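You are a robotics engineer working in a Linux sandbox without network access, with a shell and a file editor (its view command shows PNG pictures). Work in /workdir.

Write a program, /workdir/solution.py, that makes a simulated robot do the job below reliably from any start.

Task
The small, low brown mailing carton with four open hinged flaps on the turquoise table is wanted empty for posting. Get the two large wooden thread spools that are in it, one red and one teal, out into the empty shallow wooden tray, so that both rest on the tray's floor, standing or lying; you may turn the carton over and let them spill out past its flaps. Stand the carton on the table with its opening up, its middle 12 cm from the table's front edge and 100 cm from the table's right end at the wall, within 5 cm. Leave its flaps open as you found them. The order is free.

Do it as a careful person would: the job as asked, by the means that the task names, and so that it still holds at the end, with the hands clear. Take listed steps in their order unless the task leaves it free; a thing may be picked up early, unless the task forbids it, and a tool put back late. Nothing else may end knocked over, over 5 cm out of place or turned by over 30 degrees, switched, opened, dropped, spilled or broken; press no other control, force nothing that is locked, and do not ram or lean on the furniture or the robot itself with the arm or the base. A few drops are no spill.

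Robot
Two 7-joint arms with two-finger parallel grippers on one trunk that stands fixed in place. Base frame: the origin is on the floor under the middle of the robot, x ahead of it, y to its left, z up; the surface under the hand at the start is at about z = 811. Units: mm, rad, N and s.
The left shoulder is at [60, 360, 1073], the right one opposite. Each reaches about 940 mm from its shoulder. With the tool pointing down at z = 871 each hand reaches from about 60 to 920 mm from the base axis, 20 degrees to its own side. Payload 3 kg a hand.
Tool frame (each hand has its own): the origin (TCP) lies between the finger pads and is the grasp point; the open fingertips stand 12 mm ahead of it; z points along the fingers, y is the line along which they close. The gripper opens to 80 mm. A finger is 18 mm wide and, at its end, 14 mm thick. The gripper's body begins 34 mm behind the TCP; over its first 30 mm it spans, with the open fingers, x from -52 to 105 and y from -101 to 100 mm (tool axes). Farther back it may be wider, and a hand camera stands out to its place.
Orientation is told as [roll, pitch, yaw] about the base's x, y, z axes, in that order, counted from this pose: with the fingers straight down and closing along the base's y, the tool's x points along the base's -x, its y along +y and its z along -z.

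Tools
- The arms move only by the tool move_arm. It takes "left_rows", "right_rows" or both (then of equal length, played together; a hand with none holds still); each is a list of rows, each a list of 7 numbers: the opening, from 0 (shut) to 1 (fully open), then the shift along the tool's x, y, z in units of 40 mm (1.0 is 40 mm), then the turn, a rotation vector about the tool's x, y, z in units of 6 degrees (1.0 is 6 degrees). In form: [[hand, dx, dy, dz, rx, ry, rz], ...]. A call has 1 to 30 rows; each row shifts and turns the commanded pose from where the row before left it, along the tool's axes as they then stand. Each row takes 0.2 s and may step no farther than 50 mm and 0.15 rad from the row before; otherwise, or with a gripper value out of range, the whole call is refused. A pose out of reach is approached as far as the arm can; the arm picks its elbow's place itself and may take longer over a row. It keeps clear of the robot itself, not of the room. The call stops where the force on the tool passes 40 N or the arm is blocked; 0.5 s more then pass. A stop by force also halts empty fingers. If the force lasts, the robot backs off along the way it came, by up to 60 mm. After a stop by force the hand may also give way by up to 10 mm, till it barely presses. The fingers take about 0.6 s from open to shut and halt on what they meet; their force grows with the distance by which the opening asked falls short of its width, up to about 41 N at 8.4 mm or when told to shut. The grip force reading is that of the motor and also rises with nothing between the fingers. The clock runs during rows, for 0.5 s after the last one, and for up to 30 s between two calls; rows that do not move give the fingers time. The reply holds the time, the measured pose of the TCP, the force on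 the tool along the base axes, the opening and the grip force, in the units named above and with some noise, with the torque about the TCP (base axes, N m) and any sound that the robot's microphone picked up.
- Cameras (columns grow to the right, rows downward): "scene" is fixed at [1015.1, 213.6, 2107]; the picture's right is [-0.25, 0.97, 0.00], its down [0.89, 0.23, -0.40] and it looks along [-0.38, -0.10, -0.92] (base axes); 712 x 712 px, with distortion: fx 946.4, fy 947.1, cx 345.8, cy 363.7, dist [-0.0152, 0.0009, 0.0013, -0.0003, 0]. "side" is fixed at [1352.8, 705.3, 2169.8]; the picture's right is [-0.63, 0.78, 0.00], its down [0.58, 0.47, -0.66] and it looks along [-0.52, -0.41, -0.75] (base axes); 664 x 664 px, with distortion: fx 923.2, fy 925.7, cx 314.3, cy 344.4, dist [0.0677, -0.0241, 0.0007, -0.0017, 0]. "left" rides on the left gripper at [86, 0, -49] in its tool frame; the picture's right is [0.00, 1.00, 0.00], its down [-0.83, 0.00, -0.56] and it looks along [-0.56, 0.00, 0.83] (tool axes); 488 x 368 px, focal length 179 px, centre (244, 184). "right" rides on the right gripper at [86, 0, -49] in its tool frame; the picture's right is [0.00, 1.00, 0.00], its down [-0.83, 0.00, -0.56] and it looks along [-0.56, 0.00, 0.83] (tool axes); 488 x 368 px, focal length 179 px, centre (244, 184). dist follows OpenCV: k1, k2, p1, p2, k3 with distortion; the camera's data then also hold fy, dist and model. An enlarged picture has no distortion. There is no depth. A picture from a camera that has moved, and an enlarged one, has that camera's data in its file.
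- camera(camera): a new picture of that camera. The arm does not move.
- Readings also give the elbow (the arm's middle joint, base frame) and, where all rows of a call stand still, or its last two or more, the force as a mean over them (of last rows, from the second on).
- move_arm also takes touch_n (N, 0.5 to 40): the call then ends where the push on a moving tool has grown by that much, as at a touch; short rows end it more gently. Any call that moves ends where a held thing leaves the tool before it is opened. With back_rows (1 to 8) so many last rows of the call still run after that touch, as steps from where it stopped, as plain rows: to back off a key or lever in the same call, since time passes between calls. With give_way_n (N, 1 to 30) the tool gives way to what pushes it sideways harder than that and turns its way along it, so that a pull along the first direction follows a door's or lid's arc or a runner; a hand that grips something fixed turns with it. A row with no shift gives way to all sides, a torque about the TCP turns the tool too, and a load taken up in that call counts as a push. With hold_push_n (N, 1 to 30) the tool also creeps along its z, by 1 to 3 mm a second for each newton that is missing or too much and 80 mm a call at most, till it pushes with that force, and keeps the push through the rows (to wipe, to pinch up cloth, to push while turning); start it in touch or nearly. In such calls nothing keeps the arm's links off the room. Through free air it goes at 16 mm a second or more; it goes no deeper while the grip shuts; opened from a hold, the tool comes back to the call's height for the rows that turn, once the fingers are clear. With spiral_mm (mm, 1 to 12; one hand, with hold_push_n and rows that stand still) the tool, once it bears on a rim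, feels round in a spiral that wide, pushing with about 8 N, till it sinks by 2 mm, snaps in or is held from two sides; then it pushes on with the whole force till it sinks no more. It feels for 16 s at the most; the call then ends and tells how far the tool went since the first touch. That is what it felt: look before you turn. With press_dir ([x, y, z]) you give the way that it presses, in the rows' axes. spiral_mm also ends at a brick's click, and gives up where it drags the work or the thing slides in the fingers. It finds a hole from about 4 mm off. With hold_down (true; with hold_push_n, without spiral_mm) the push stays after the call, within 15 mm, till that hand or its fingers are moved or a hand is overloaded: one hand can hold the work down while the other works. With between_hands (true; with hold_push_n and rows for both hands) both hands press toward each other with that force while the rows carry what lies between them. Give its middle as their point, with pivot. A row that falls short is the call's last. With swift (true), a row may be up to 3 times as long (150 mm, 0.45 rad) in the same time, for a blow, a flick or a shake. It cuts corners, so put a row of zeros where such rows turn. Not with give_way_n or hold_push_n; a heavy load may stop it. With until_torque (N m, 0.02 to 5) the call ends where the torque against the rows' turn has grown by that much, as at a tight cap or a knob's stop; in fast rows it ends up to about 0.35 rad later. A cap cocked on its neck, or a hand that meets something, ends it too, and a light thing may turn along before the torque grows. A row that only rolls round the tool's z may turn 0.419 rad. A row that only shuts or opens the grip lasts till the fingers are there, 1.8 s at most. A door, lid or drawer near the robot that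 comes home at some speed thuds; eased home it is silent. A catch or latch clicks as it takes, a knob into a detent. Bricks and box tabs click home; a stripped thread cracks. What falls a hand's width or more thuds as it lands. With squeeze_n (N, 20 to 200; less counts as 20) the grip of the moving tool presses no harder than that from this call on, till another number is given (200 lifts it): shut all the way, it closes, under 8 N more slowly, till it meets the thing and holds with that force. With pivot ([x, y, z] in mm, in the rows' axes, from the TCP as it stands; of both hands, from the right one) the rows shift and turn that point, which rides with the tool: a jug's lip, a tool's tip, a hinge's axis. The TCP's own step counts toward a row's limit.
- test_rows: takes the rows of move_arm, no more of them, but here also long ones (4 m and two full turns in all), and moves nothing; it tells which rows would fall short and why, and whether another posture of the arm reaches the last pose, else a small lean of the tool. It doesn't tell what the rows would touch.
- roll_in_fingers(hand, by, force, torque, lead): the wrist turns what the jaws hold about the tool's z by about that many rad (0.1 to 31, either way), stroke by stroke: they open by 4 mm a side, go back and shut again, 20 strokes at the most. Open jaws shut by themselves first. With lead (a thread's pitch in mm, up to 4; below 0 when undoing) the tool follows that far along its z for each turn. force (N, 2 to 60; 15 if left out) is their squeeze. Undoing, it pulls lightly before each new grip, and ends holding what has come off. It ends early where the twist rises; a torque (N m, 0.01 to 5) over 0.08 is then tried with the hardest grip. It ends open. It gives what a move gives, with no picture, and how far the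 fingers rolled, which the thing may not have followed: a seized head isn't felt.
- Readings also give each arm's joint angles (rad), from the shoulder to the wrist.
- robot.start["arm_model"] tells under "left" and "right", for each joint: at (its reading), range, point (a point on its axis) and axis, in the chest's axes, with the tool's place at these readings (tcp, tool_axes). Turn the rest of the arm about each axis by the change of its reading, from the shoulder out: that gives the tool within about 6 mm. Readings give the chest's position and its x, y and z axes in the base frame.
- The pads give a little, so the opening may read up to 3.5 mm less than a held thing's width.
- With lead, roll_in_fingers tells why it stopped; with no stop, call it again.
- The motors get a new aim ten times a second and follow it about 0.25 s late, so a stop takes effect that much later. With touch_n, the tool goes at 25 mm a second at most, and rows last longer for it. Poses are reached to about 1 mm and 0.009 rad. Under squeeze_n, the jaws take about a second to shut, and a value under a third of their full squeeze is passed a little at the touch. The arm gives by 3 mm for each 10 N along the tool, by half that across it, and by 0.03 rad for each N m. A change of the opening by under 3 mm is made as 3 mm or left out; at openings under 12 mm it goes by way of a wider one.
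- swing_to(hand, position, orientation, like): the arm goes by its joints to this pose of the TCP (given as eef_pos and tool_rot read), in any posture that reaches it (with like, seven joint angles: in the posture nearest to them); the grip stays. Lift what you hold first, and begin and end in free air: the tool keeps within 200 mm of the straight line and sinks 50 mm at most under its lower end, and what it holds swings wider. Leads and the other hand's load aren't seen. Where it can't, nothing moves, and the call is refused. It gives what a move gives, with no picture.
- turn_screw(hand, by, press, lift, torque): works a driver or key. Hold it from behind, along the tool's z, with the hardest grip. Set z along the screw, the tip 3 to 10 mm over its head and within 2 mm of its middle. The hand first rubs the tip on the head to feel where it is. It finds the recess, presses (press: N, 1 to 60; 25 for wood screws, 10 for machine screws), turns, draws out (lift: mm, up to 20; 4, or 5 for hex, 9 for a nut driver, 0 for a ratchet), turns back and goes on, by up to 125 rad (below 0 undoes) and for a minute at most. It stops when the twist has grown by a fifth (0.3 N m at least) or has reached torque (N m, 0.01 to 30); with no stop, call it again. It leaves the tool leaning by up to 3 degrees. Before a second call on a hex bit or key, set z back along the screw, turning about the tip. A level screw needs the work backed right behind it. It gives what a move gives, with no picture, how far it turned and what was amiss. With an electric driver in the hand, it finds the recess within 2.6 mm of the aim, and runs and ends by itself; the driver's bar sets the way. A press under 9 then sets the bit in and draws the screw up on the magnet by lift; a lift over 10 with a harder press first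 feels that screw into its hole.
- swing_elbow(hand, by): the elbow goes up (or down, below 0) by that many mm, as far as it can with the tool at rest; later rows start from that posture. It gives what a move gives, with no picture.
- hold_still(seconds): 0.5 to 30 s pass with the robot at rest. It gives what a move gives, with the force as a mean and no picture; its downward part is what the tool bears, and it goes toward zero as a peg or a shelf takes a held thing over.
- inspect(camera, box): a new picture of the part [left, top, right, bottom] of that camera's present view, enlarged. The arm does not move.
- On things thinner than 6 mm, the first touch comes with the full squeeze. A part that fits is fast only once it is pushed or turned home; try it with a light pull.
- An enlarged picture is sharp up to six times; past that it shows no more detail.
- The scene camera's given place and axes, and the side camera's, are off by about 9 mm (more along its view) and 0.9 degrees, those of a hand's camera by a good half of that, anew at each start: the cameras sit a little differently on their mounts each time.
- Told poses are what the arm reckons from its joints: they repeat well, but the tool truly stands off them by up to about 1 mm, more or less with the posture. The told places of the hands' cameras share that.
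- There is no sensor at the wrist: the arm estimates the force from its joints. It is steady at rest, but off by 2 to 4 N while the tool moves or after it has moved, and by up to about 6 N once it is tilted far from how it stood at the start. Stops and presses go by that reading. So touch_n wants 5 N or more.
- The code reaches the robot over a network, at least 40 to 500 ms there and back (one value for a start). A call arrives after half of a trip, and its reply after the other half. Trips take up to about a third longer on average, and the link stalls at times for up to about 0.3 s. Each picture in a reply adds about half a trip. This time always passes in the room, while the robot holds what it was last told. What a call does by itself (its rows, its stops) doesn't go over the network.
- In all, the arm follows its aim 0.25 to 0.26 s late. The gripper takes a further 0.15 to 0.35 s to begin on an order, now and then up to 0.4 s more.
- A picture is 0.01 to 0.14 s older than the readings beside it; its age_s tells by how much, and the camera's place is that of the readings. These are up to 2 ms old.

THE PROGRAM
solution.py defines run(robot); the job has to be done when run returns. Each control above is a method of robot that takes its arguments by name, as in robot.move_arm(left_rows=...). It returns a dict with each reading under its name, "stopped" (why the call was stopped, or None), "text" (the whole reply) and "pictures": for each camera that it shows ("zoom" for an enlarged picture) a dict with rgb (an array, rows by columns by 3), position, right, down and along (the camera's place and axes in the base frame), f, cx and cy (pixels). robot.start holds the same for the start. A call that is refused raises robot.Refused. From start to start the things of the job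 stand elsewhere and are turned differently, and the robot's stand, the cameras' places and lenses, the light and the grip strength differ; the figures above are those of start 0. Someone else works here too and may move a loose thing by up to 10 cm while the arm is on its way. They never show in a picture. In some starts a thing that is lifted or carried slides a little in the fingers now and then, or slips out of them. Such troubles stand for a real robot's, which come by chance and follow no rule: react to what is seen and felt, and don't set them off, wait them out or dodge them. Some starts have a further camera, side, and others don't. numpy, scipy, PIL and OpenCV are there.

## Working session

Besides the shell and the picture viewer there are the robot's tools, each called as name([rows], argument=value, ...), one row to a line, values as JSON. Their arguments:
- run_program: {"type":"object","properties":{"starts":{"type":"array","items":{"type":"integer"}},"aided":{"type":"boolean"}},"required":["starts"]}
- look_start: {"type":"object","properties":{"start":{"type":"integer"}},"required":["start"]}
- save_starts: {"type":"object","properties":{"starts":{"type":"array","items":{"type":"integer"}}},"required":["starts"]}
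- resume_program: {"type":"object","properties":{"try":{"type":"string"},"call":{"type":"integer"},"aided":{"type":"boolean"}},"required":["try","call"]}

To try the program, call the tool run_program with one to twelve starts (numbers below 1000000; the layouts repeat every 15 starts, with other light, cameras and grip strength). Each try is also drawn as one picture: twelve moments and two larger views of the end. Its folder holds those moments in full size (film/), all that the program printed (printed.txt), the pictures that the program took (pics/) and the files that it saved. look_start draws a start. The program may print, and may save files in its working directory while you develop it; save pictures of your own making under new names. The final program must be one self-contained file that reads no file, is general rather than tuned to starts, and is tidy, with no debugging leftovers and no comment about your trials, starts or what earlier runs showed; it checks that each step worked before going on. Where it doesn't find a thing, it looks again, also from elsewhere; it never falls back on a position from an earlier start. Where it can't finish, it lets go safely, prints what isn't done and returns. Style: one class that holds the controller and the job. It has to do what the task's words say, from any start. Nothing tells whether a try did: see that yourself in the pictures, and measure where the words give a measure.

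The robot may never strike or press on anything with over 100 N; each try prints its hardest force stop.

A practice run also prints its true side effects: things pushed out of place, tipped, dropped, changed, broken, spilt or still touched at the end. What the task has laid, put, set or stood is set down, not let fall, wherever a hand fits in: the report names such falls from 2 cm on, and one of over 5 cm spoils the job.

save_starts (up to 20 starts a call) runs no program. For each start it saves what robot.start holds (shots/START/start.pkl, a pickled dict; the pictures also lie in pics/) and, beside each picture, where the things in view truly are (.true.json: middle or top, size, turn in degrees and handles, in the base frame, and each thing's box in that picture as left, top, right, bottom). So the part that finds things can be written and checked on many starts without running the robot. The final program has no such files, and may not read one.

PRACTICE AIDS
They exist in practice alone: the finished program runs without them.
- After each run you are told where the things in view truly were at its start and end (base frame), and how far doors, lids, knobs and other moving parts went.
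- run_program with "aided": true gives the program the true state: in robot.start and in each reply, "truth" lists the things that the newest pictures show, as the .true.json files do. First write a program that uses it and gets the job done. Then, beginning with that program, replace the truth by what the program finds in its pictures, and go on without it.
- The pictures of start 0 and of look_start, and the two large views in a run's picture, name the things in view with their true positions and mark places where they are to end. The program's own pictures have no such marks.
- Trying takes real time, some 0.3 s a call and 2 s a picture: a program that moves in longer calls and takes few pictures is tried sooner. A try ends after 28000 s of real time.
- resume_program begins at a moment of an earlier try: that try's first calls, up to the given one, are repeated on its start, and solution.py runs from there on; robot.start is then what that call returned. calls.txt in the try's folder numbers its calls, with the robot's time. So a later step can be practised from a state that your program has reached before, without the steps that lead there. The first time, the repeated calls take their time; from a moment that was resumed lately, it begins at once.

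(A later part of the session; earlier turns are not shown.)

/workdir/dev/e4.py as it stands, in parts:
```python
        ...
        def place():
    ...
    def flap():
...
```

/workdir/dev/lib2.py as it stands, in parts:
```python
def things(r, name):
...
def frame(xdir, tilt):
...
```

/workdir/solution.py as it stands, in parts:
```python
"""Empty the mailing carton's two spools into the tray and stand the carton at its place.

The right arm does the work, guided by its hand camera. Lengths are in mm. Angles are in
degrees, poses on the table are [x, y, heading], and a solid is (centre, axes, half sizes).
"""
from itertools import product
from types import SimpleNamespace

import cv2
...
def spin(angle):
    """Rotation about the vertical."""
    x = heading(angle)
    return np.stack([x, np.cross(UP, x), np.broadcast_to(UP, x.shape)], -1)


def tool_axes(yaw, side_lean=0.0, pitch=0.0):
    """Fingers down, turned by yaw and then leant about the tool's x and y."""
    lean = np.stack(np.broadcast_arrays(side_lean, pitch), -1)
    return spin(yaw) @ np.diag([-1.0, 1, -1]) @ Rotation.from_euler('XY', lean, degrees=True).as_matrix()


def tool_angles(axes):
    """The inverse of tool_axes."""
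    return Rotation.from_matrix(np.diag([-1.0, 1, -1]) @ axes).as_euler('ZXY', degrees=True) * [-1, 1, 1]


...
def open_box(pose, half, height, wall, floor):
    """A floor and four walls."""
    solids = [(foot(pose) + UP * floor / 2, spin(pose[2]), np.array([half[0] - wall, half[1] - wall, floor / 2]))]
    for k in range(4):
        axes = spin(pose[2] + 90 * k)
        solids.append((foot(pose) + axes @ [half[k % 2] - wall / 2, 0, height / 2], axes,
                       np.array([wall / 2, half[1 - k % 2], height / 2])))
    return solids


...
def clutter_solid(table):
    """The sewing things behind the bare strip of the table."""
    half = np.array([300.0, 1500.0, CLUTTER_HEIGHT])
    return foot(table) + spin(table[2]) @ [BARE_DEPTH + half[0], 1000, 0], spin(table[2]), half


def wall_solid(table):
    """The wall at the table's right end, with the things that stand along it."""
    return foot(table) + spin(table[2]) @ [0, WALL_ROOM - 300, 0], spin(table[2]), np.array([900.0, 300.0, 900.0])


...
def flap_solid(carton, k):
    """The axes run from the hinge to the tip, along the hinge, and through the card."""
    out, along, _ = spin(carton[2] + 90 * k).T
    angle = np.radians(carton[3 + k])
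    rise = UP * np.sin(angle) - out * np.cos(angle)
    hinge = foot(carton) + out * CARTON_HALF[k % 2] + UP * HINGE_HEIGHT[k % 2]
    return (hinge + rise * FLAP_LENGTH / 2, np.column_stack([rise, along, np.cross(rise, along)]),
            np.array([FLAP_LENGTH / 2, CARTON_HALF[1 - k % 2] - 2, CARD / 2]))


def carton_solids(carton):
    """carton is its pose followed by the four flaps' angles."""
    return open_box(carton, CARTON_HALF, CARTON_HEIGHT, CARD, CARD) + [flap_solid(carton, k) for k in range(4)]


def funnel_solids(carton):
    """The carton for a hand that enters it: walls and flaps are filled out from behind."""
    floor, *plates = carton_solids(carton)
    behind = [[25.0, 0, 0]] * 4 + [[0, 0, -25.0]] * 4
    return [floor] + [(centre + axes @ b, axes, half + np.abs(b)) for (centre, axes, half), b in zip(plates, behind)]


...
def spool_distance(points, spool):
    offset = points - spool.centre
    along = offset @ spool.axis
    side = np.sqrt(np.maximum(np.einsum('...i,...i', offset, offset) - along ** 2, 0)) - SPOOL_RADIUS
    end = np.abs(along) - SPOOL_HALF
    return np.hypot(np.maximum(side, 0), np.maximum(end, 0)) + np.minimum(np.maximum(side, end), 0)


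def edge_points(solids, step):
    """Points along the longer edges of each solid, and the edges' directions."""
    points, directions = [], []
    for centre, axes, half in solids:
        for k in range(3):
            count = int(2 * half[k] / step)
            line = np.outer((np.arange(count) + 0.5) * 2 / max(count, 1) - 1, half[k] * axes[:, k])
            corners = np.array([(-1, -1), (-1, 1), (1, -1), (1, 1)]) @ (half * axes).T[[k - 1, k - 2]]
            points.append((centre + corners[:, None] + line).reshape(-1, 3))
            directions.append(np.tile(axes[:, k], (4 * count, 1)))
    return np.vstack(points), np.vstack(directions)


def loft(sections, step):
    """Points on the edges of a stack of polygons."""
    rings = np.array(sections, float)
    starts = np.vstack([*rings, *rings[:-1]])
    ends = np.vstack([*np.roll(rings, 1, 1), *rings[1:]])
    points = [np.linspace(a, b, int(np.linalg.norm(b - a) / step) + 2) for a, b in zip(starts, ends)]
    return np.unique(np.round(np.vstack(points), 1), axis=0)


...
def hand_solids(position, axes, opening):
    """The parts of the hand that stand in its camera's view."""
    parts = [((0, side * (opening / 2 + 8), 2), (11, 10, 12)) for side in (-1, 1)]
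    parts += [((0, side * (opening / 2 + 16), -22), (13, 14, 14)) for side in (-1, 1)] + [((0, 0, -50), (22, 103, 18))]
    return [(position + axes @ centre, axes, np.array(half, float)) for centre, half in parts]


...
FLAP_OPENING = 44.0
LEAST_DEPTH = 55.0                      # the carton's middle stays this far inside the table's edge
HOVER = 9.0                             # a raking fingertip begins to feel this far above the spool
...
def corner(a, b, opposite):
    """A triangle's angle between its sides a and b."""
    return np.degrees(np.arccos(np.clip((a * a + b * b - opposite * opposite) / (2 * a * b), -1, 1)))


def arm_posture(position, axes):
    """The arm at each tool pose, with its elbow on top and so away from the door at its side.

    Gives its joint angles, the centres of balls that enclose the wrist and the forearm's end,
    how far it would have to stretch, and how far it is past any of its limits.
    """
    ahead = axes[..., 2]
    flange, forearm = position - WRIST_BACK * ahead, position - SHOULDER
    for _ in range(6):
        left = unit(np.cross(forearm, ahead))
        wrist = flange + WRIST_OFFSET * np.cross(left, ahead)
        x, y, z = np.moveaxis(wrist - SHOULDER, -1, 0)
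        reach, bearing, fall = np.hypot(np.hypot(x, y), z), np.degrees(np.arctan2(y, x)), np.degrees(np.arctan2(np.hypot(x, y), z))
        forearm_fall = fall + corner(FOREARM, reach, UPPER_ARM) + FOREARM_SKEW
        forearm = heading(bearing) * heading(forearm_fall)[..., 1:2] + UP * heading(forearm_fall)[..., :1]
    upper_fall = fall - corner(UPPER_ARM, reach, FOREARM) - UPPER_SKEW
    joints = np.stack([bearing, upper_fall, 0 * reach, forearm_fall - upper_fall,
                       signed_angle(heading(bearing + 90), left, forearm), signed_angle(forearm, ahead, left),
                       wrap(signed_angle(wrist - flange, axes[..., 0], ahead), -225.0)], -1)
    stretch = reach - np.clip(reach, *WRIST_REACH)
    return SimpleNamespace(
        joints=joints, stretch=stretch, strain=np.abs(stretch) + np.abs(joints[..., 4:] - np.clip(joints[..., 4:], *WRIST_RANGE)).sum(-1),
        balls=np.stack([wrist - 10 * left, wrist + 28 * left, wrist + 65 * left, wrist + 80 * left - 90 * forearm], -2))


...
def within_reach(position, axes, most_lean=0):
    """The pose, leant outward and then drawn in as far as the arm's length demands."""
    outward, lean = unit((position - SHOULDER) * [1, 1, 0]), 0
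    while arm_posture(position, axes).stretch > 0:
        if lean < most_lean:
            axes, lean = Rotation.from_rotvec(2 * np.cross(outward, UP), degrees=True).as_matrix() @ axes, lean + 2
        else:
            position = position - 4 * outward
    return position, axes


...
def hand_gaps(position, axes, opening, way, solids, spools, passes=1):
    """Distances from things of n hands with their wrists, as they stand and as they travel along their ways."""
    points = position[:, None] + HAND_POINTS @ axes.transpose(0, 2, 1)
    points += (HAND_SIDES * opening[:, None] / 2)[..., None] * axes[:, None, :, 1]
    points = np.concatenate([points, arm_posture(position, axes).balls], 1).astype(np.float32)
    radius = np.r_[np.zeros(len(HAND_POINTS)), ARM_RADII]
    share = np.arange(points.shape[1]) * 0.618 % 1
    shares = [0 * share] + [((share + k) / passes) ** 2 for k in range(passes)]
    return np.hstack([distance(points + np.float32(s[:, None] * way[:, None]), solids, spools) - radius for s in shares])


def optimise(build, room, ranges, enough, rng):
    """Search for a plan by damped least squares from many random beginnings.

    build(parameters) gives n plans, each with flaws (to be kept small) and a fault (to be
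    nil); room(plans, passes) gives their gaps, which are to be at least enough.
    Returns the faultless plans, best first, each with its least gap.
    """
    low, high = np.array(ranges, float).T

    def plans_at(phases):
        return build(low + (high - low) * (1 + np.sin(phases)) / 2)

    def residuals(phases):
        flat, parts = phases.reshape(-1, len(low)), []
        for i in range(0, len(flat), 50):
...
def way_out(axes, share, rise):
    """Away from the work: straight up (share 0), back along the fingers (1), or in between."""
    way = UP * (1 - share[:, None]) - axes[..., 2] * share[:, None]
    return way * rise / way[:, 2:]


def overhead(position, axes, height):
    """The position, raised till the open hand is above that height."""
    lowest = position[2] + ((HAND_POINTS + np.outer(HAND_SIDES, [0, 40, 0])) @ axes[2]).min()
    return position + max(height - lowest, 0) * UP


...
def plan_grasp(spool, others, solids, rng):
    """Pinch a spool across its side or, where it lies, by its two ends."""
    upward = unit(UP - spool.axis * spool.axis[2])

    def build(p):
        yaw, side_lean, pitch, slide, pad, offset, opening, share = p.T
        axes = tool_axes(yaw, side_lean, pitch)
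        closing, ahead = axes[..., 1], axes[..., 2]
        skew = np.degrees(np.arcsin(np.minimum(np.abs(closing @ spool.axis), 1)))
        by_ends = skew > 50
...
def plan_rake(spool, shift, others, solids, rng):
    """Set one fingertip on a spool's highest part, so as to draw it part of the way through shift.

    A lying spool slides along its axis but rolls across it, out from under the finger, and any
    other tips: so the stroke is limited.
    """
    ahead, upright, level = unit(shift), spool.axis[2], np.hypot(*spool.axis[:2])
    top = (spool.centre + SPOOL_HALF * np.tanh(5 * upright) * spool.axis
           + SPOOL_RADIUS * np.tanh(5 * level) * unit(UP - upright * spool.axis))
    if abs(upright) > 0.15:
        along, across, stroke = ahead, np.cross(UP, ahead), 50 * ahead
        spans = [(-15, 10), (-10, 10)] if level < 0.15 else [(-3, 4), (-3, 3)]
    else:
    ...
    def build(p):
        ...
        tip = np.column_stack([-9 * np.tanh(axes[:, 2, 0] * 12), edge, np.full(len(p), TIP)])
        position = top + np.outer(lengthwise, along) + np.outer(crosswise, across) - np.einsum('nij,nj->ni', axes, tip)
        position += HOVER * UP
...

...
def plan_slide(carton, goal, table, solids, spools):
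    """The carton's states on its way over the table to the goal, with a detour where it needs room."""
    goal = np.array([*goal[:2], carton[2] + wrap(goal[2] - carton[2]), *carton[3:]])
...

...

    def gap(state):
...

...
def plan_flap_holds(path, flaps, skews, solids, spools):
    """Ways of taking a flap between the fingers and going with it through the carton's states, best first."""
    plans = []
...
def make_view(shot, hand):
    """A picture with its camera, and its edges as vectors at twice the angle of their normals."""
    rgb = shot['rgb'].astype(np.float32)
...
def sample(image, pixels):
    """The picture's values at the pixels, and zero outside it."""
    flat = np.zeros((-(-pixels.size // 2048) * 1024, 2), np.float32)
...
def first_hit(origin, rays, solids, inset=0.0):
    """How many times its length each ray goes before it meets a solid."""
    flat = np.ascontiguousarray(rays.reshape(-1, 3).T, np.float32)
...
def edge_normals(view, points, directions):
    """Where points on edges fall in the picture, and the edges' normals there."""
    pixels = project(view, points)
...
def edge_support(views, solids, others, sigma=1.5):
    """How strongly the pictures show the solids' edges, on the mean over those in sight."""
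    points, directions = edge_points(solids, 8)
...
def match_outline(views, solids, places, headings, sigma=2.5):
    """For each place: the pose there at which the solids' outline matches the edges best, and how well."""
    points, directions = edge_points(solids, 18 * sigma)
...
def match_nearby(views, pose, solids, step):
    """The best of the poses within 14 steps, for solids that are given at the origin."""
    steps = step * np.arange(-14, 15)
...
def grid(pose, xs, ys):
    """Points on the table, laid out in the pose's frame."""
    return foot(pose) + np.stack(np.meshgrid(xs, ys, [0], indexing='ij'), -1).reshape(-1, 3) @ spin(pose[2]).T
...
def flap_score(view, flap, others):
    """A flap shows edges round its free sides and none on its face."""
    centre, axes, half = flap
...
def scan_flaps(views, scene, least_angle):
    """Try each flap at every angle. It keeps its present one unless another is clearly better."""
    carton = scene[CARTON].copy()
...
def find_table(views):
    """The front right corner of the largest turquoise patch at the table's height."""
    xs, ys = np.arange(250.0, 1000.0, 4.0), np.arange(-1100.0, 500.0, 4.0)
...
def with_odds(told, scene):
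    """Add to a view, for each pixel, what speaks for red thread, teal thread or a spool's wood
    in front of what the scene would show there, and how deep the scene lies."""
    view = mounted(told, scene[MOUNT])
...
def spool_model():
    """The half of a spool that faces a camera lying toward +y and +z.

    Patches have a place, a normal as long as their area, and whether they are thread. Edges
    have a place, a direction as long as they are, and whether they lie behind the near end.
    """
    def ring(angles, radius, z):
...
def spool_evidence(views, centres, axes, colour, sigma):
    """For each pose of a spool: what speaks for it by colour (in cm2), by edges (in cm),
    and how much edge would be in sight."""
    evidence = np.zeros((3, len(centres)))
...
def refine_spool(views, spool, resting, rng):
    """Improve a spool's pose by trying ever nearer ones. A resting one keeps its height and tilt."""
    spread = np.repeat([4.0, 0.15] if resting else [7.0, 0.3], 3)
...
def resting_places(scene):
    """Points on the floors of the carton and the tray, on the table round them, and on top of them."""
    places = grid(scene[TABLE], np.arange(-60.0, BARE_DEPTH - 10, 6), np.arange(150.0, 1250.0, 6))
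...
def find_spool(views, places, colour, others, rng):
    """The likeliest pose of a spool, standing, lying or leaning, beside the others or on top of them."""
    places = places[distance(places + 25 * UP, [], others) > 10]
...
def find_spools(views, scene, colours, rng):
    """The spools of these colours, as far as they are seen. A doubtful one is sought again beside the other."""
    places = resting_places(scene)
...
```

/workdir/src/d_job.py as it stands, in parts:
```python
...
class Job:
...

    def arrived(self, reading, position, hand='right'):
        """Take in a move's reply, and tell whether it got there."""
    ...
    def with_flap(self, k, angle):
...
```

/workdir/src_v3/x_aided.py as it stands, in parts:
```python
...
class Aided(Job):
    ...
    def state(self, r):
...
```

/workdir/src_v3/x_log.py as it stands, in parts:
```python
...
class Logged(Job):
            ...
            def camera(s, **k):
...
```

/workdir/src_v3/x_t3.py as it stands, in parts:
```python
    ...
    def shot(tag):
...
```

```bash
cd /workdir; rm -rf src_v4; cp -r src src_v4; cat > src/a_geo.py <<'E'
"""Empty the mailing carton's two spools into the tray and stand the carton at its place.

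The right arm does the work, guided by its hand camera. It picks the spools out one by one, after
raking any that the jaws cannot get at toward the carton's middle, and slides the carton by a flap.

Lengths are in mm and angles in degrees. A pose on the table is [x, y, heading], the carton's
state is its pose followed by its four flaps' angles, and a solid is (centre, axes, half sizes).
"""
from itertools import product
from types import SimpleNamespace

import cv2
import numpy as np
from scipy import ndimage
from scipy.spatial.transform import Rotation

# ---- Shapes of the things and of the hand ----

UP = np.array([0.0, 0.0, 1.0])
TABLE_Z = 811.0
TABLE_BAND = 10.0                       # the wooden border round the turquoise top
BARE_DEPTH = 268.0                      # the strip of table in front of the sewing things
CLUTTER_HEIGHT = 300.0
WALL_ROOM = 170.0                       # kept free at the table's right end
CLEAR_Z = TABLE_Z + 198.0               # safely above the flaps

SPOOL_RADIUS, SPOOL_HALF = 19.0, 28.0
CARTON_HALF, CARTON_HEIGHT, CARD = (85.0, 120.0), 96.0, 4.0     # its x points at the low flap
HINGE_HEIGHT, FLAP_LENGTH = (98.0, 93.0), 83.0
USUAL_FLAPS, WIDEST_FLAP = (165.0, 110.0, 110.0, 110.0), 170.0
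TRAY_HALF, TRAY_HEIGHT, TRAY_WALL, TRAY_FLOOR = (110.0, 140.0), 50.0, 7.0, 5.0


def unit(v):
    return v / np.maximum(np.linalg.norm(v, axis=-1, keepdims=True), 1e-9)


def dot(a, b):
    return (a * b).sum(-1)


def wrap(angle, low=-180.0):
    return (angle - low) % 360.0 + low


def heading(angle):
    a = np.radians(angle)
    return np.stack([np.cos(a), np.sin(a), 0.0 * a], -1)


def spin(angle):
    """Rotation about the vertical."""
    x = heading(angle)
    return np.stack([x, np.cross(UP, x), np.broadcast_to(UP, x.shape)], -1)


def tool_axes(yaw, side_lean=0.0, pitch=0.0):
    """Fingers down, turned by yaw and then leant about the tool's x and y."""
    lean = Rotation.from_euler('XY', np.stack(np.broadcast_arrays(side_lean, pitch), -1), degrees=True)
    return spin(yaw) @ np.diag([-1.0, 1, -1]) @ lean.as_matrix()


def tool_angles(axes):
    """The inverse of tool_axes."""
    return Rotation.from_matrix(np.diag([-1.0, 1, -1]) @ axes).as_euler('ZXY', degrees=True) * [-1, 1, 1]


def foot(pose):
    return np.array([pose[0], pose[1], TABLE_Z])


def in_frame(pose, point):
    return (point - foot(pose)) @ spin(pose[2])


def from_frame(pose, point):
    return foot(pose) + point @ spin(pose[2]).T


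def open_box(pose, half, height, wall, floor):
    """A floor and four walls."""
    solids = [(foot(pose) + UP * floor / 2, spin(pose[2]), np.array([half[0] - wall, half[1] - wall, floor / 2]))]
    for k in range(4):
        axes = spin(pose[2] + 90 * k)
        solids.append((foot(pose) + axes @ [half[k % 2] - wall / 2, 0, height / 2], axes,
                       np.array([wall / 2, half[1 - k % 2], height / 2])))
    return solids


def table_solids(table):
    """The whole top and its turquoise part. The table's pose is that of its front right corner."""
    half = np.array([350.0, 1200.0, 15.0])
    centre = from_frame(table, half * [1, 1, -1])
    return [(centre, spin(table[2]), half - [inset, inset, 0]) for inset in (0.0, TABLE_BAND)]


def clutter_solid(table):
    """The sewing things behind the bare strip of the table."""
    half = np.array([300.0, 1500.0, CLUTTER_HEIGHT])
    return from_frame(table, [BARE_DEPTH + half[0], 1000, 0]), spin(table[2]), half


def wall_solid(table):
    """The wall at the table's right end, with the things that stand along it."""
    half = np.array([900.0, 300.0, 900.0])
    return from_frame(table, [0, WALL_ROOM - half[1], 0]), spin(table[2]), half


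def tray_solids(tray):
    return open_box(tray, TRAY_HALF, TRAY_HEIGHT, TRAY_WALL, TRAY_FLOOR)


def flap_solid(carton, k):
    """The axes run from the hinge to the tip, along the hinge, and through the card."""
    out, along, _ = spin(carton[2] + 90 * k).T
    angle = np.radians(carton[3 + k])
    rise = UP * np.sin(angle) - out * np.cos(angle)
    hinge = foot(carton) + out * CARTON_HALF[k % 2] + UP * HINGE_HEIGHT[k % 2]
    return (hinge + rise * FLAP_LENGTH / 2, np.column_stack([rise, along, np.cross(rise, along)]),
            np.array([FLAP_LENGTH / 2, CARTON_HALF[1 - k % 2] - 2, CARD / 2]))


def carton_solids(carton):
    return open_box(carton, CARTON_HALF, CARTON_HEIGHT, CARD, CARD) + [flap_solid(carton, k) for k in range(4)]


def funnel_solids(carton):
    """The carton for a hand that enters it: walls and flaps are filled out from behind."""
    floor, *plates = carton_solids(carton)
    behind = [[25.0, 0, 0]] * 4 + [[0, 0, -25.0]] * 4
    return [floor] + [(centre + axes @ b, axes, half + np.abs(b)) for (centre, axes, half), b in zip(plates, behind)]


def half_height(spool):
    return SPOOL_HALF * abs(spool.axis[2]) + SPOOL_RADIUS * np.hypot(*spool.axis[:2])


def solid_distance(points, solids):
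    flat = np.ascontiguousarray(points.reshape(-1, 3).T, np.float32)
    nearest = np.full(flat.shape[1], 1e9, np.float32)
    for centre, axes, half in solids:
        over = np.abs(np.float32(axes.T) @ flat - np.float32(centre @ axes)[:, None]) - np.float32(half)[:, None]
        depth = np.minimum(over.max(0), 0)
        np.maximum(over, 0, out=over)
        np.minimum(nearest, np.sqrt((over * over).sum(0)) + depth, out=nearest)
    return nearest.reshape(points.shape[:-1])


def spool_distance(points, spool):
    offset = points - spool.centre
    along = offset @ spool.axis
    side = np.sqrt(np.maximum(np.einsum('...i,...i', offset, offset) - along ** 2, 0)) - SPOOL_RADIUS
    end = np.abs(along) - SPOOL_HALF
    return np.hypot(np.maximum(side, 0), np.maximum(end, 0)) + np.minimum(np.maximum(side, end), 0)


def distance(points, solids, spools):
    """From each point to the nearest thing; below zero inside one."""
    return np.min([solid_distance(points, solids)] + [spool_distance(points, s) for s in spools], axis=0)


def edge_points(solids, step):
    """Points along the longer edges of each solid, and the edges' directions."""
    points, directions = [], []
    for centre, axes, half in solids:
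        for k in range(3):
            count = int(2 * half[k] / step)
            line = np.outer((np.arange(count) + 0.5) * 2 / max(count, 1) - 1, half[k] * axes[:, k])
            corners = np.array([(-1, -1), (-1, 1), (1, -1), (1, 1)]) @ (half * axes).T[[k - 1, k - 2]]
            points.append((centre + corners[:, None] + line).reshape(-1, 3))
            directions.append(np.tile(axes[:, k], (4 * count, 1)))
    return np.vstack(points), np.vstack(directions)


def loft(sections, step):
    """Points on the edges of a stack of polygons."""
    rings = np.array(sections, float)
    starts = np.vstack([*rings, *rings[:-1]])
    ends = np.vstack([*np.roll(rings, 1, 1), *rings[1:]])
    points = [np.linspace(a, b, int(np.linalg.norm(b - a) / step) + 2) for a, b in zip(starts, ends)]
    return np.unique(np.round(np.vstack(points), 1), axis=0)


def hand_outline():
    """Points on the shut hand with its camera (tool axes), and which way each goes as it opens."""
    def block(x0, x1, y0, y1, z):
        return [(x0, y0, z), (x1, y0, z), (x1, y1, z), (x0, y1, z)]

    def lozenge(middle, end, y, z):
        side = [(end, -y, z), (middle, -30, z), (middle, 30, z), (end, y, z)]
        return side + [(-a, -b, c) for a, b, c in side]

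    finger = loft([block(-9, 9, 0, 14, 12), block(-9, 9, 0, 15, -6), block(-10.5, 10.5, 5, 26, -27)], 8)
    body = np.vstack([
        loft([lozenge(17, 17, 92, -34), lozenge(20, 19, 101, -44)], 9),
        loft([lozenge(20, 19, 101, -52), lozenge(26, 20, 101, -75), lozenge(32, 20, 101, -100)], 12),
        loft([lozenge(44, 22, 95, -110), lozenge(44, 22, 95, -135)], 18),
        loft([block(-52, -20, -17, 17, -44), block(-52, -20, -17, 17, -82)], 10),
        loft([[(98, y, -45), (112, y, -65), (92, y, -79), (77, y, -58)] for y in (-13, 13)], 8),
        np.linspace((85, 0, -63), (30, 0, -87), 8),
        loft([46 * heading(np.arange(0, 360, 30)) + z * UP for z in (-107, -230)], 20)])
    sides = np.repeat([1, -1, 0], [len(finger), len(finger), len(body)])
    return np.vstack([finger, finger * [1, -1, 1], body]), sides


HAND_POINTS, HAND_SIDES = hand_outline()


def hand_solids(position, axes, opening):
    """The parts of the hand that stand in its camera's view."""
    parts = [((0, side * (opening / 2 + 8), 2), (11, 10, 12)) for side in (-1, 1)]
    parts += [((0, side * (opening / 2 + 16), -22), (13, 14, 14)) for side in (-1, 1)]
    parts += [((0, 0, -50), (22, 103, 18))]
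    return [(position + axes @ centre, axes, np.array(half, float)) for centre, half in parts]
E
cat > src/b_plan.py <<'E'
# ---- Planning ----
# A plan gives the hand's position, axes and opening at the work, its way from there into free air,
# and the least gap that it keeps from things.

SHOULDER = np.array([60.0, -360.0, 1073.0])
UPPER_ARM, FOREARM = 326.6, 392.8       # between the joints' axes
UPPER_SKEW, FOREARM_SKEW = 14.6, 12.1   # of those lines against the links' own axes
WRIST_BACK, WRIST_OFFSET = 207.0, 88.0
WRIST_REACH = (330.0, 708.0)
WRIST_RANGE = ([-110.0, 22.0, -195.0], [110.0, 150.0, 105.0])
ARM_RADII = np.array([62.0, 62.0, 62.0, 45.0])
YAW_RANGE = (-90, 250)
FULL_OPENING, FLAP_OPENING = 80.0, 44.0
TIP = 12.0                              # the fingertips, ahead of the TCP
HOVER = 9.0                             # a raking fingertip begins to feel this far above the spool
LEAST_DEPTH = 55.0                      # the carton's middle stays this far inside the table's edge


def signed_angle(a, b, axis):
    return np.degrees(np.arctan2(dot(np.cross(a, b), axis), dot(a, b)))


def corner(a, b, opposite):
    """A triangle's angle between its sides a and b."""
    return np.degrees(np.arccos(np.clip((a * a + b * b - opposite * opposite) / (2 * a * b), -1, 1)))


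def arm_posture(position, axes):
    """The arm at each tool pose, with its elbow on top and so away from the door at its side.

    Gives its joint angles, the centres of balls that enclose the wrist and the forearm's end,
    how far it would have to stretch, and how far it is past any of its limits.
    """
    ahead = axes[..., 2]
    flange, forearm = position - WRIST_BACK * ahead, position - SHOULDER
    for _ in range(6):
        left = unit(np.cross(forearm, ahead))
        wrist = flange + WRIST_OFFSET * np.cross(left, ahead)
        x, y, z = np.moveaxis(wrist - SHOULDER, -1, 0)
        reach = np.hypot(np.hypot(x, y), z)
        bearing, fall = np.degrees(np.arctan2(y, x)), np.degrees(np.arctan2(np.hypot(x, y), z))
        forearm_fall = fall + corner(FOREARM, reach, UPPER_ARM) + FOREARM_SKEW
        forearm = heading(bearing) * heading(forearm_fall)[..., 1:2] + UP * heading(forearm_fall)[..., :1]
    upper_fall = fall - corner(UPPER_ARM, reach, FOREARM) - UPPER_SKEW
    joints = np.stack([bearing, upper_fall, 0 * reach, forearm_fall - upper_fall,
                       signed_angle(heading(bearing + 90), left, forearm), signed_angle(forearm, ahead, left),
                       wrap(signed_angle(wrist - flange, axes[..., 0], ahead), -225.0)], -1)
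    balls = np.stack([wrist - 10 * left, wrist + 28 * left, wrist + 65 * left, wrist + 80 * left - 90 * forearm], -2)
    stretch = reach - np.clip(reach, *WRIST_REACH)
    twist = np.abs(joints[..., 4:] - np.clip(joints[..., 4:], *WRIST_RANGE)).sum(-1)
    return SimpleNamespace(joints=joints, balls=balls, stretch=stretch, strain=np.abs(stretch) + twist)


def strain(axes, *positions):
    return sum(arm_posture(position, axes).strain for position in positions)


def within_reach(position, axes, most_lean=0):
    """The pose, leant outward and then drawn in as far as the arm's length demands."""
    outward, lean = unit((position - SHOULDER) * [1, 1, 0]), 0
    while arm_posture(position, axes).stretch > 0:
        if lean < most_lean:
            axes, lean = Rotation.from_rotvec(2 * np.cross(outward, UP), degrees=True).as_matrix() @ axes, lean + 2
        else:
            position = position - 4 * outward
    return position, axes


def way_out(axes, share, rise):
    """Away from the work: straight up (share 0), back along the fingers (1), or in between."""
    way = UP * (1 - share[:, None]) - axes[..., 2] * share[:, None]
    return way * rise / way[:, 2:]


def overhead(position, axes, height):
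    """The position, raised till the open hand is above that height."""
    open_hand = HAND_POINTS + np.outer(HAND_SIDES, [0, FULL_OPENING / 2, 0])
    return position + max(height - position[2] - (open_hand @ axes[2]).min(), 0) * UP


def hand_gaps(position, axes, opening, way, solids, spools, passes=1):
    """Distances from things of n hands with their wrists, as they stand and as they travel along their ways.

    Each pass tries every point of a hand at another part of its way.
    """
    points = position[:, None] + HAND_POINTS @ axes.transpose(0, 2, 1)
    points += (HAND_SIDES * opening[:, None] / 2)[..., None] * axes[:, None, :, 1]
    points = np.concatenate([points, arm_posture(position, axes).balls], 1).astype(np.float32)
    radius = np.r_[np.zeros(len(HAND_POINTS)), ARM_RADII]
    stagger = np.arange(points.shape[1]) * 0.618 % 1
    shares = [0 * stagger] + [((stagger + k) / passes) ** 2 for k in range(passes)]
    return np.hstack([distance(points + np.float32(share[:, None] * way[:, None]), solids, spools) - radius
                      for share in shares])


def optimise(build, room, ranges, enough, rng):
    """Search for a plan by damped least squares from many random beginnings.

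    build(parameters) gives n plans, each with flaws (to be kept small) and a fault (to be
    nil); room(plans, passes) gives their gaps, which are to be at least enough.
    Returns the faultless plans, best first, each with its least gap.
    """
    low, high = np.array(ranges, float).T

    def plans_at(phases):
        return build(low + (high - low) * (1 + np.sin(phases)) / 2)

    def residuals(phases):
        flat, parts = phases.reshape(-1, len(low)), []
        for i in range(0, len(flat), 50):
            plans = plans_at(flat[i:i + 50])
            tightness = np.maximum(enough - room(plans, 1), 0) ** 2 / 4
            parts.append(np.column_stack([tightness, plans.flaws, 20 * plans.fault]))
        return np.vstack(parts).reshape(*phases.shape[:-1], -1)

    crowd = np.arcsin(rng.uniform(-0.98, 0.98, (12000, len(low))))
    crowd = crowd[np.argsort(plans_at(crowd).fault, kind='stable')[:1000]]
    errors, identity = residuals(crowd), np.eye(len(low))
    for generation in range(18):
        keep = np.argsort(dot(errors, errors))[:max(int(60 * 0.8 ** generation), 6)]
        crowd, errors = crowd[keep], errors[keep]
        slopes = (residuals(crowd[:, None] + 0.004 * identity) - errors[:, None]) / 0.004
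        normal, push = slopes @ slopes.transpose(0, 2, 1), slopes @ errors[..., None]
        scale = dot(errors, errors)[:, None, None] * identity + 1e-6 * identity
        steps = np.stack([-gain * np.linalg.solve(normal + damping * scale, push)[..., 0]
                          for gain, damping in ((1.7, 0.5), (1.5, 3), (1.3, 20), (1, 200))], 1)
        moved = np.concatenate([crowd[:, None], crowd[:, None] + steps], 1)
        results = np.concatenate([errors[:, None], residuals(moved[:, 1:])], 1)
        best = np.arange(len(crowd)), dot(results, results).argmin(1)
        crowd, errors = moved[best], results[best]
    plans = plans_at(crowd)
    plans.gap = room(plans, 12).min(1)
    plans.cost = dot(errors, errors) + np.maximum(enough - plans.gap, 0) ** 4 / 8
    return [SimpleNamespace(**{name: value[i] for name, value in vars(plans).items()})
            for i in np.argsort(plans.cost) if plans.fault[i] < 1]


def plan_grasp(spool, others, solids, rng):
    """Pinch a spool across its side or, where it lies, by its two ends."""
    upward = unit(UP - spool.axis * spool.axis[2])

    def build(parameters):
        yaw, side_lean, pitch, slide, pad, offset, opening, share = parameters.T
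        axes = tool_axes(yaw, side_lean, pitch)
        closing, ahead = axes[..., 1], axes[..., 2]
        skew = np.degrees(np.arcsin(np.minimum(np.abs(closing @ spool.axis), 1)))
        by_ends = skew > 50
        skew = np.where(by_ends, 90 - skew, skew)
        slope = np.tan(np.radians(skew))
        play = np.maximum(np.where(by_ends, 11 - SPOOL_HALF * slope, SPOOL_HALF - 3 - SPOOL_RADIUS * slope), 0)
        pinched = spool.centre + (slide * play)[:, None] * np.where(by_ends[:, None], upward, spool.axis)
        position = pinched + offset[:, None] * closing - pad[:, None] * ahead
        way = way_out(axes, share, CLEAR_Z - spool.centre[2] + half_height(spool))
        off_middle = np.linalg.norm(np.cross(spool.centre - position, closing), axis=1)
        flaws = [off_middle / 10, (pad + 3) / 5, skew / 10, offset / 8, side_lean / 25, pitch / 20,
                 (opening - FULL_OPENING) / 30, way[:, :2] / 100]
        fault = np.maximum(skew - np.where(by_ends, 18, 33), 0) + strain(axes, position, position + way)
        return SimpleNamespace(position=position, axes=axes, opening=opening, way=way,
                               flaws=np.column_stack(flaws), fault=fault)

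    def room(plans, passes):
        hand = plans.position, plans.axes, plans.opening
        across = np.outer(plans.opening, np.linspace(-0.5, 0.5, 16))[..., None] * plans.axes[:, None, :, 1]
        between_tips = (plans.position + TIP * plans.axes[..., 2])[:, None] + across
        return np.hstack([hand_gaps(*hand, plans.way, solids, [spool, *others], passes),
                          distance(between_tips, solids, others)])

    ranges = [YAW_RANGE, (-40, 40), (-35, 45), (-1, 1), (-6, 6), (-16, 16), (50, FULL_OPENING), (0, 1)]
    return optimise(build, room, ranges, 8.0, rng)


def plan_rake(spool, shift, others, solids, rng):
    """Set one fingertip on a spool's highest part, so as to draw it part of the way through shift.

    A lying spool slides along its axis but rolls across it, out from under the finger, and any
    other tips: so the stroke is limited.
    """
    ahead, upright, level = unit(shift), spool.axis[2], np.hypot(*spool.axis[:2])
    top = (spool.centre + SPOOL_HALF * np.tanh(5 * upright) * spool.axis
           + SPOOL_RADIUS * np.tanh(5 * level) * unit(UP - upright * spool.axis))
    if abs(upright) > 0.15:
        along, across, stroke = ahead, np.cross(UP, ahead), 50 * ahead
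        spans = [(-15, 10), (-10, 10)] if level < 0.15 else [(-3, 4), (-3, 3)]
    else:
        along, across = (v * (1 if v @ ahead > 0 else -1) for v in (spool.axis, unit(np.cross(UP, spool.axis))))
        spans = [(-18, 22), (-8, 6)]
        stroke = (shift @ along * along + 2 * shift @ across * across) * [1, 1, 0]
        stroke *= min(1, 40 / max(stroke @ across, 1), 70 / np.linalg.norm(stroke))

    def build(parameters):
        yaw, side_lean, pitch, finger, lengthwise, crosswise, length, opening, share = parameters.T
        axes = tool_axes(yaw, side_lean, pitch)
        edge = np.sign(finger) * (opening / 2 + 7) - 7 * np.tanh(axes[:, 2, 1] * 12)
        lowest = np.column_stack([-9 * np.tanh(axes[:, 2, 0] * 12), edge, np.full(len(yaw), TIP)])
        touched = top + np.outer(lengthwise, along) + np.outer(crosswise, across)
        position = touched - np.einsum('nij,nj->ni', axes, lowest) + HOVER * UP
        way, strokes = way_out(axes, share, CLEAR_Z - top[2] + 2 * half_height(spool)), np.outer(length, stroke)
        flaws = [side_lean / 30, pitch / 12, (lengthwise + 8) / 8, (crosswise + 3) / 4, 6 * (1 - length)]
        fault = strain(axes, position, position + way, position + strokes)
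        return SimpleNamespace(position=position, axes=axes, opening=opening, way=way, stroke=strokes,
                               flaws=np.column_stack(flaws), fault=fault)

    def room(plans, passes):
        hand = plans.axes, plans.opening
        return np.hstack([hand_gaps(plans.position, *hand, plans.way, solids, [spool, *others], passes),
                          hand_gaps(plans.position - HOVER * UP, *hand, plans.stroke, solids, others, passes)])

    ranges = [YAW_RANGE, (-50, 50), (-35, 45), (-1, 1), *spans, (0.4, 1), (0, FULL_OPENING), (0, 1)]
    return optimise(build, room, ranges, 6.0, rng)


def plan_setting(spool, grasp, tray, others, solids, rng):
    """Where and how to set a grasped spool down in the tray. The hand leans as it did, as far as there is room."""
    held_centre, held_axis = (spool.centre - grasp.position) @ grasp.axes * [1, 0, 1], spool.axis @ grasp.axes
    old_yaw, old_side_lean, old_pitch = tool_angles(grasp.axes)
    floor, *walls = tray_solids(tray)

    def build(parameters):
        x, y, yaw, side_change, pitch_change = parameters.T
        axes = tool_axes(yaw, old_side_lean + side_change, old_pitch + pitch_change)
        upright = np.minimum(np.abs(axes[:, 2] @ held_axis), 1)
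        height = SPOOL_HALF * upright + SPOOL_RADIUS * np.sqrt(1 - upright ** 2)
        centre = from_frame(tray, np.column_stack([x, y, TRAY_FLOOR + height]))
        position = centre - axes @ held_centre
        way = UP - axes[..., 1] * axes[:, 2:, 1]        # as steep as it can be along the pads
        way *= (CLEAR_Z - TABLE_Z) / way[:, 2:]
        tilt = np.degrees(np.minimum(np.arcsin(upright), np.arccos(upright)))
        flaws = [x / 40, y / 60, wrap(yaw - old_yaw) / 60, side_change / 12, pitch_change / 12, tilt / 5]
        flaws += [np.maximum(85 - np.linalg.norm(centre - other.centre, axis=1), 0) / 4 for other in others]
        return SimpleNamespace(position=position, axes=axes, opening=np.full(len(x), FULL_OPENING), way=way,
                               centre=centre, flaws=np.column_stack(flaws), fault=strain(axes, position, position + way))

    def room(plans, passes):
        hand = plans.position, plans.axes, plans.opening
        descent = plans.centre[:, None] + np.linspace(0, 1, 12)[:, None] * plans.way[:, None]
        return np.hstack([hand_gaps(*hand, plans.way, solids + walls, others, max(passes, 3)),
                          hand_gaps(*hand, plans.way, [floor], [], 0) + 8,
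                          distance(descent, solids + walls, others) - SPOOL_HALF])

    x_room, y_room = np.array(TRAY_HALF) - TRAY_WALL - 45
    return optimise(build, room, [(-x_room, x_room), (-y_room, y_room), YAW_RANGE, (-25, 25), (-25, 25)], 14.0, rng)


def plan_slide(carton, goal, table, solids, spools):
    """The carton's states on its way over the table to the goal, with a detour where it needs room."""
    goal = np.array([*goal, *carton[3:]])
    outline = in_frame(carton, edge_points(carton_solids(carton), 12)[0])

    def leg(a, b):
        return np.linspace(a, b, int(np.ceil(np.linalg.norm((b - a)[:3] * [1, 1, 3]) / 14)) + 1)[1:]

    def route(x, y, ends):
        detour = np.r_[spin(table[2]) @ [x, y, 0], np.zeros(4)]
        corners = [carton, carton + ends[0] * detour, goal + ends[1] * detour, goal]
        return np.vstack([carton, *map(leg, corners, corners[1:])])

    def gap(state):
        return distance(from_frame(state, outline), solids, spools).min()

    def depth(state):
        return in_frame(table, foot(state))[0]

    first_gap, least_gap, least_depth = gap(carton) - 1, np.clip(gap(goal) - 1, 3, 8), min(LEAST_DEPTH, depth(carton))
    routes = [route(*detour) for detour in product(range(0, -61, -12), (0, 25, 50, 90), ((1, 1), (1, 0), (0, 1)))]
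    for path in sorted(routes, key=len):
        if all(depth(path[i]) >= least_depth and gap(path[i]) >= min(least_gap, first_gap + 4 * i)
               for i in reversed(range(len(path)))):
            return path
    return None


def plan_flap_holds(path, flaps, skews, solids, spools):
    """Ways of taking a flap between the fingers and going with it through the carton's states, best first."""
    plans = []
    for k in flaps:
        centres, frames, _ = map(np.array, zip(*[flap_solid(carton, k) for carton in path]))
        for flip, shift, skew, pitch in product((-1, 1), (-55, 0, 55), skews, (-45, -25, 0, 25, 45)):
            lean = Rotation.from_euler('XY', [skew, pitch], degrees=True).as_matrix()
            axes = frames @ np.array([[0, 0, -1], [flip, 0, 0], [0, -flip, 0]]) @ lean
            positions, ways = centres + frames @ [FLAP_LENGTH / 2 - 12, shift, 0], 75 * frames[..., 0]
            tops = np.array([overhead(p, a, CLEAR_Z) for p, a in zip(positions + ways, axes)])
            if strain(axes, positions, tops).any():
                continue
            opening = FLAP_OPENING + 0.7 * abs(skew)
            hands = positions, axes, np.full(len(path), opening), ways
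            own = min(hand_gaps(*(part[[i]] for part in hands), carton_solids(path[i]), [], 4).min() for i in (0, -1))
            other = hand_gaps(*(part[::2] for part in hands), solids, spools).min()
            plans.append(SimpleNamespace(
                position=positions[0], axes=axes[0], opening=opening, way=ways[0], gap=min(own, other + 6),
                path=path, poses=list(zip(positions, axes)), loose_opening=13 + 20 * np.tan(np.radians(abs(skew))),
                cost=abs(shift) / 55 + abs(pitch) / 25 + abs(skew) / 10 + max(20 - other, 0) / 8))
    return sorted(plans, key=lambda plan: plan.cost)


def choose(plans, least_gap):
    return next((plan for plan in plans if plan.gap >= least_gap), None)
E
cat > src/c_see.py <<'E'
# ---- Seeing the table, the tray and the carton ----
# A scene is one vector: the camera's shift and turn on its mount, the table's and the tray's poses,
# and the carton's state.

MOUNT, TABLE, TRAY, CARTON, CARTON_POSE = slice(0, 6), slice(6, 9), slice(9, 12), slice(12, 19), slice(12, 15)
MOUNT_ERROR = np.array([5, 5, 5, 0.5, 0.5, 0.5])


def scene_solids(scene):
    return table_solids(scene[TABLE]) + tray_solids(scene[TRAY]) + carton_solids(scene[CARTON])


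def grid(pose, xs, ys):
    """Points on the table, laid out in the pose's frame."""
    return from_frame(pose, np.stack(np.meshgrid(xs, ys, [0], indexing='ij'), -1).reshape(-1, 3))


def blur(image, sigma):
    return cv2.GaussianBlur(image, (0, 0), sigma)


def make_view(shot, hand):
    """A picture with its camera, and its edges as vectors at twice the angle of their normals."""
    rgb = shot['rgb'].astype(np.float32)
    logs = np.log(blur(rgb, 0.5) + 12)
    squared = ((cv2.Sobel(logs, -1, 1, 0) + 1j * cv2.Sobel(logs, -1, 0, 1)) ** 2).sum(2) / 64
    squared /= blur(np.abs(squared), 2.5) + 0.0006
    return SimpleNamespace(
        rgb=rgb, edges=np.dstack([squared.real, squared.imag]), hand=hand,
        told=(np.array(shot['position']), np.column_stack([shot['right'], shot['down'], shot['along']])),
        f=float(shot['f']), middle=np.float32([shot['cx'], shot['cy']]) - 0.5)


def mounted(view, mount):
    """The view as seen from where the camera truly sits."""
    position, axes = view.told
    turn = Rotation.from_rotvec(mount[3:], degrees=True).as_matrix()
    return SimpleNamespace(**{**vars(view), 'position': position + axes @ mount[:3], 'axes': axes @ turn})


def project(view, points):
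    local = (points - view.position.astype(points.dtype)) @ view.axes.astype(points.dtype)
    return view.f * local[..., :2] / np.maximum(local[..., 2:], 1) + view.middle


def sample(image, pixels):
    """The picture's values at the pixels, and zero outside it."""
    count = pixels.size // 2
    padded = np.zeros((-(-count // 1024) * 1024, 2), np.float32)
    padded[:count] = pixels.reshape(-1, 2)
    values = cv2.remap(image, padded.reshape(-1, 1024, 2), None, cv2.INTER_LINEAR)
    return values.reshape(len(padded), -1)[:count].reshape(pixels.shape[:-1] + image.shape[2:])


def first_hit(origin, rays, solids, inset=0.0):
    """How many times its length each ray goes before it meets a solid."""
    flat = np.ascontiguousarray(rays.reshape(-1, 3).T, np.float32)
    nearest = np.full(flat.shape[1], np.inf, np.float32)
    for centre, axes, half in solids:
        rate = 1 / (np.float32(axes.T) @ flat + np.float32(1e-9))
        middle = np.float32((centre - origin) @ axes)[:, None] * rate
        spread = np.float32(half - inset)[:, None] * np.abs(rate)
        enter, leave = (middle - spread).max(0), (middle + spread).min(0)
        nearest = np.where((enter < leave) & (leave > 0), np.minimum(nearest, enter), nearest)
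    return nearest.reshape(rays.shape[:-1])


def in_sight(view, points, solids):
    inside = (np.abs(project(view, points) - view.middle) < view.middle - 3).all(-1)
    return inside & (first_hit(view.position, points - view.position, [*solids, *view.hand], 0.6) > 1)


def edge_normals(view, points, directions):
    """Where points on edges fall in the picture, and the edges' normals there."""
    pixels = project(view, points)
    return pixels, unit(project(view, points + directions) - pixels)[..., ::-1] * np.float32([1, -1])


def edge_strength(edges, pixels, normals):
    value, x, y = sample(edges, pixels), normals[..., 0], normals[..., 1]
    return value[..., 0] * (x * x - y * y) + value[..., 1] * 2 * x * y


def edge_support(views, solids, others):
    """How strongly the pictures show the solids' edges, on the mean over those in sight."""
    points, directions = edge_points(solids, 8)
    found = []
    for view in views:
        strength = edge_strength(blur(view.edges, 1.5), *edge_normals(view, points, directions))
        found.extend(strength[in_sight(view, points, [*solids, *others])])
    return sum(found) / (len(found) + 20)


def match_outline(views, solids, places, headings, sigma=2.5):
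    """For each place: the pose there at which the solids' outline matches the edges best, and how well."""
    points, directions = edge_points(solids, 18 * sigma)
    above = np.array([0, 0, TABLE_Z + 400])
    shown = first_hit(above, points - above, solids, 0.6) > 1
    totals, counts = np.zeros((2, len(headings), len(places)))
    for view in views:
        edges = blur(view.edges, sigma)
        for i, turn in enumerate(spin(headings)):
            moved = np.float32(points[shown] @ turn.T) + np.float32(places * [1, 1, 0])[:, None]
            strength = edge_strength(edges, *edge_normals(view, moved, np.float32(directions[shown] @ turn.T)))
            totals[i] += np.clip(strength, -0.1, 1 / sigma).sum(1)
            counts[i] += (strength != 0).sum(1)
    scores = totals / (counts + 20)
    return np.column_stack([places[:, :2], headings[scores.argmax(0)]]), scores.max(0)


def match_nearby(views, pose, solids, step):
    """The best of the poses within 14 steps, for solids that are given at the origin."""
    steps = step * np.arange(-14, 15)
    places, headings = grid(pose, steps, steps), pose[2] + steps[6:-6] / 2
    poses, scores = match_outline(views, solids, places, headings, max(step / 3.2, 0.8))
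    return poses[scores.argmax()]


def find_table(views):
    """The front right corner of the largest turquoise patch at the table's height."""
    xs, ys = np.arange(250.0, 1000.0, 4.0), np.arange(-1100.0, 500.0, 4.0)
    points = grid(np.zeros(3), xs, ys)
    turquoise = np.zeros(len(points), bool)
    for view in views:
        red, green, blue = sample(view.rgb, project(view, points)).T
        turquoise |= (green > 1.2 * red + 5) & (np.abs(blue - green) < 0.2 * green) & in_sight(view, points, [])
    patches = ndimage.binary_opening(turquoise.reshape(len(xs), len(ys)), iterations=2)
    labels, count = ndimage.label(patches)
    if not count:
        return None
    rows, columns = np.nonzero(labels == 1 + np.bincount(labels[patches] - 1).argmax())
    return np.array([np.percentile(xs[rows], 0.5) - TABLE_BAND, np.percentile(ys[columns], 0.3) - TABLE_BAND, 0.0])


def find_tray_and_carton(views, table):
    """The best pair of places for them anywhere on the bare strip of the table."""
    places = grid(table, np.arange(50, 230, 10), np.arange(130, 1150, 10))
    tray, carton = tray_solids(np.zeros(3)), carton_solids([0, 0, 0, *USUAL_FLAPS])
    trays, tray_scores = match_outline(views, tray, places, np.arange(-90.0, 90.0, 5.0))
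    cartons, carton_scores = match_outline(views, carton, places, np.arange(0.0, 360.0, 5.0))
    apart = np.linalg.norm(places[:, None] - places, axis=-1) > min(TRAY_HALF) + min(CARTON_HALF)
    i, k = np.unravel_index(((tray_scores[:, None] + carton_scores) * apart).argmax(), apart.shape)
    return trays[i], np.array([*cartons[k], *USUAL_FLAPS])


def fit_scene(views, scene, free, widths):
    """Change the scene's free parts so that its edges fall on the pictures' edges, seeking these ever less widely."""
    free = np.concatenate([np.arange(len(scene))[part] for part in free])
    nudges = 0.05 * np.eye(len(scene))[free]
    expected = np.r_[np.zeros(MOUNT.stop), scene[MOUNT.stop:]]
    stiffness = np.r_[30 / MOUNT_ERROR ** 2, np.zeros(9), np.full(4, 6.0)][free]
    for width in widths:
        solids = scene_solids(scene)
        points, directions = edge_points(solids, 12)
        nudged = [edge_points(scene_solids(scene + nudge), 12)[0] if nudge[MOUNT.stop:].any() else points
                  for nudge in nudges]
        normal, push = np.diag(stiffness + 0.05), stiffness * (expected - scene)[free]
        offsets = np.linspace(-2.5, 2.5, 31) * width
        for told in views:
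            view = mounted(told, scene[MOUNT])
            seen = in_sight(view, points, [*solids, clutter_solid(scene[TABLE])]) & (points[:, 2] > TABLE_Z - 1)
            pixels, normals = edge_normals(view, points[seen], directions[seen])
            across = pixels[:, None] + offsets[:, None] * normals[:, None]
            strength = np.maximum(edge_strength(view.edges, across, normals[:, None]), 0)
            pull = strength ** 1.5 * np.exp(-(offsets / width) ** 2 / 2)
            total = pull.sum(1) + 1e-6
            trust = total * width / (total * width + 8)
            slopes = np.array([dot(project(mounted(told, (scene + nudge)[MOUNT]), moved[seen]) - pixels, normals)
                               for nudge, moved in zip(nudges, nudged)]) / 0.05
            normal += slopes * trust @ slopes.T
            push += slopes * trust @ (pull @ offsets / total)
        scene = scene + 1.3 * np.linalg.solve(normal, push) @ nudges / 0.05
    return scene


def flap_score(view, flap, others):
    """A flap shows edges round its free sides and none on its face."""
    centre, axes, half = flap
    points, directions = edge_points([flap], 10)
    seen = in_sight(view, points, [flap, *others]) & ((points - centre) @ axes[:, 0] > 5 - half[0])
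    rim = (edge_strength(view.edges, *edge_normals(view, points, directions)) - 0.25) @ seen
    spots = np.array(list(product(np.linspace(-0.8, 0.8, 12), np.linspace(-0.9, 0.9, 20), [0])))
    face = centre + spots * half @ axes.T
    marks = np.linalg.norm(sample(view.edges, project(view, face)), axis=1) @ in_sight(view, face, others)
    return rim - 0.7 * marks * abs(unit(view.position - centre) @ axes[:, 2])


def scan_flaps(views, scene, least_angle):
    """Try each flap at every angle. It keeps its present one unless another is clearly better."""
    carton = scene[CARTON]
    views = [SimpleNamespace(**{**vars(view), 'edges': blur(view.edges, 2.0)}) for view in views]
    for k in range(4):
        others = [solid for i, solid in enumerate(carton_solids(carton)) if i != 5 + k] + tray_solids(scene[TRAY])
        states = [with_flap(carton, k, angle) for angle in (carton[3 + k], *np.arange(least_angle, 175.0, 3.0))]
        scores = [sum(flap_score(view, flap_solid(state, k), others) for view in views) for state in states]
        scores[0] += 15
        carton = states[np.argmax(scores)]
    return carton
E
python3 - <<'E'
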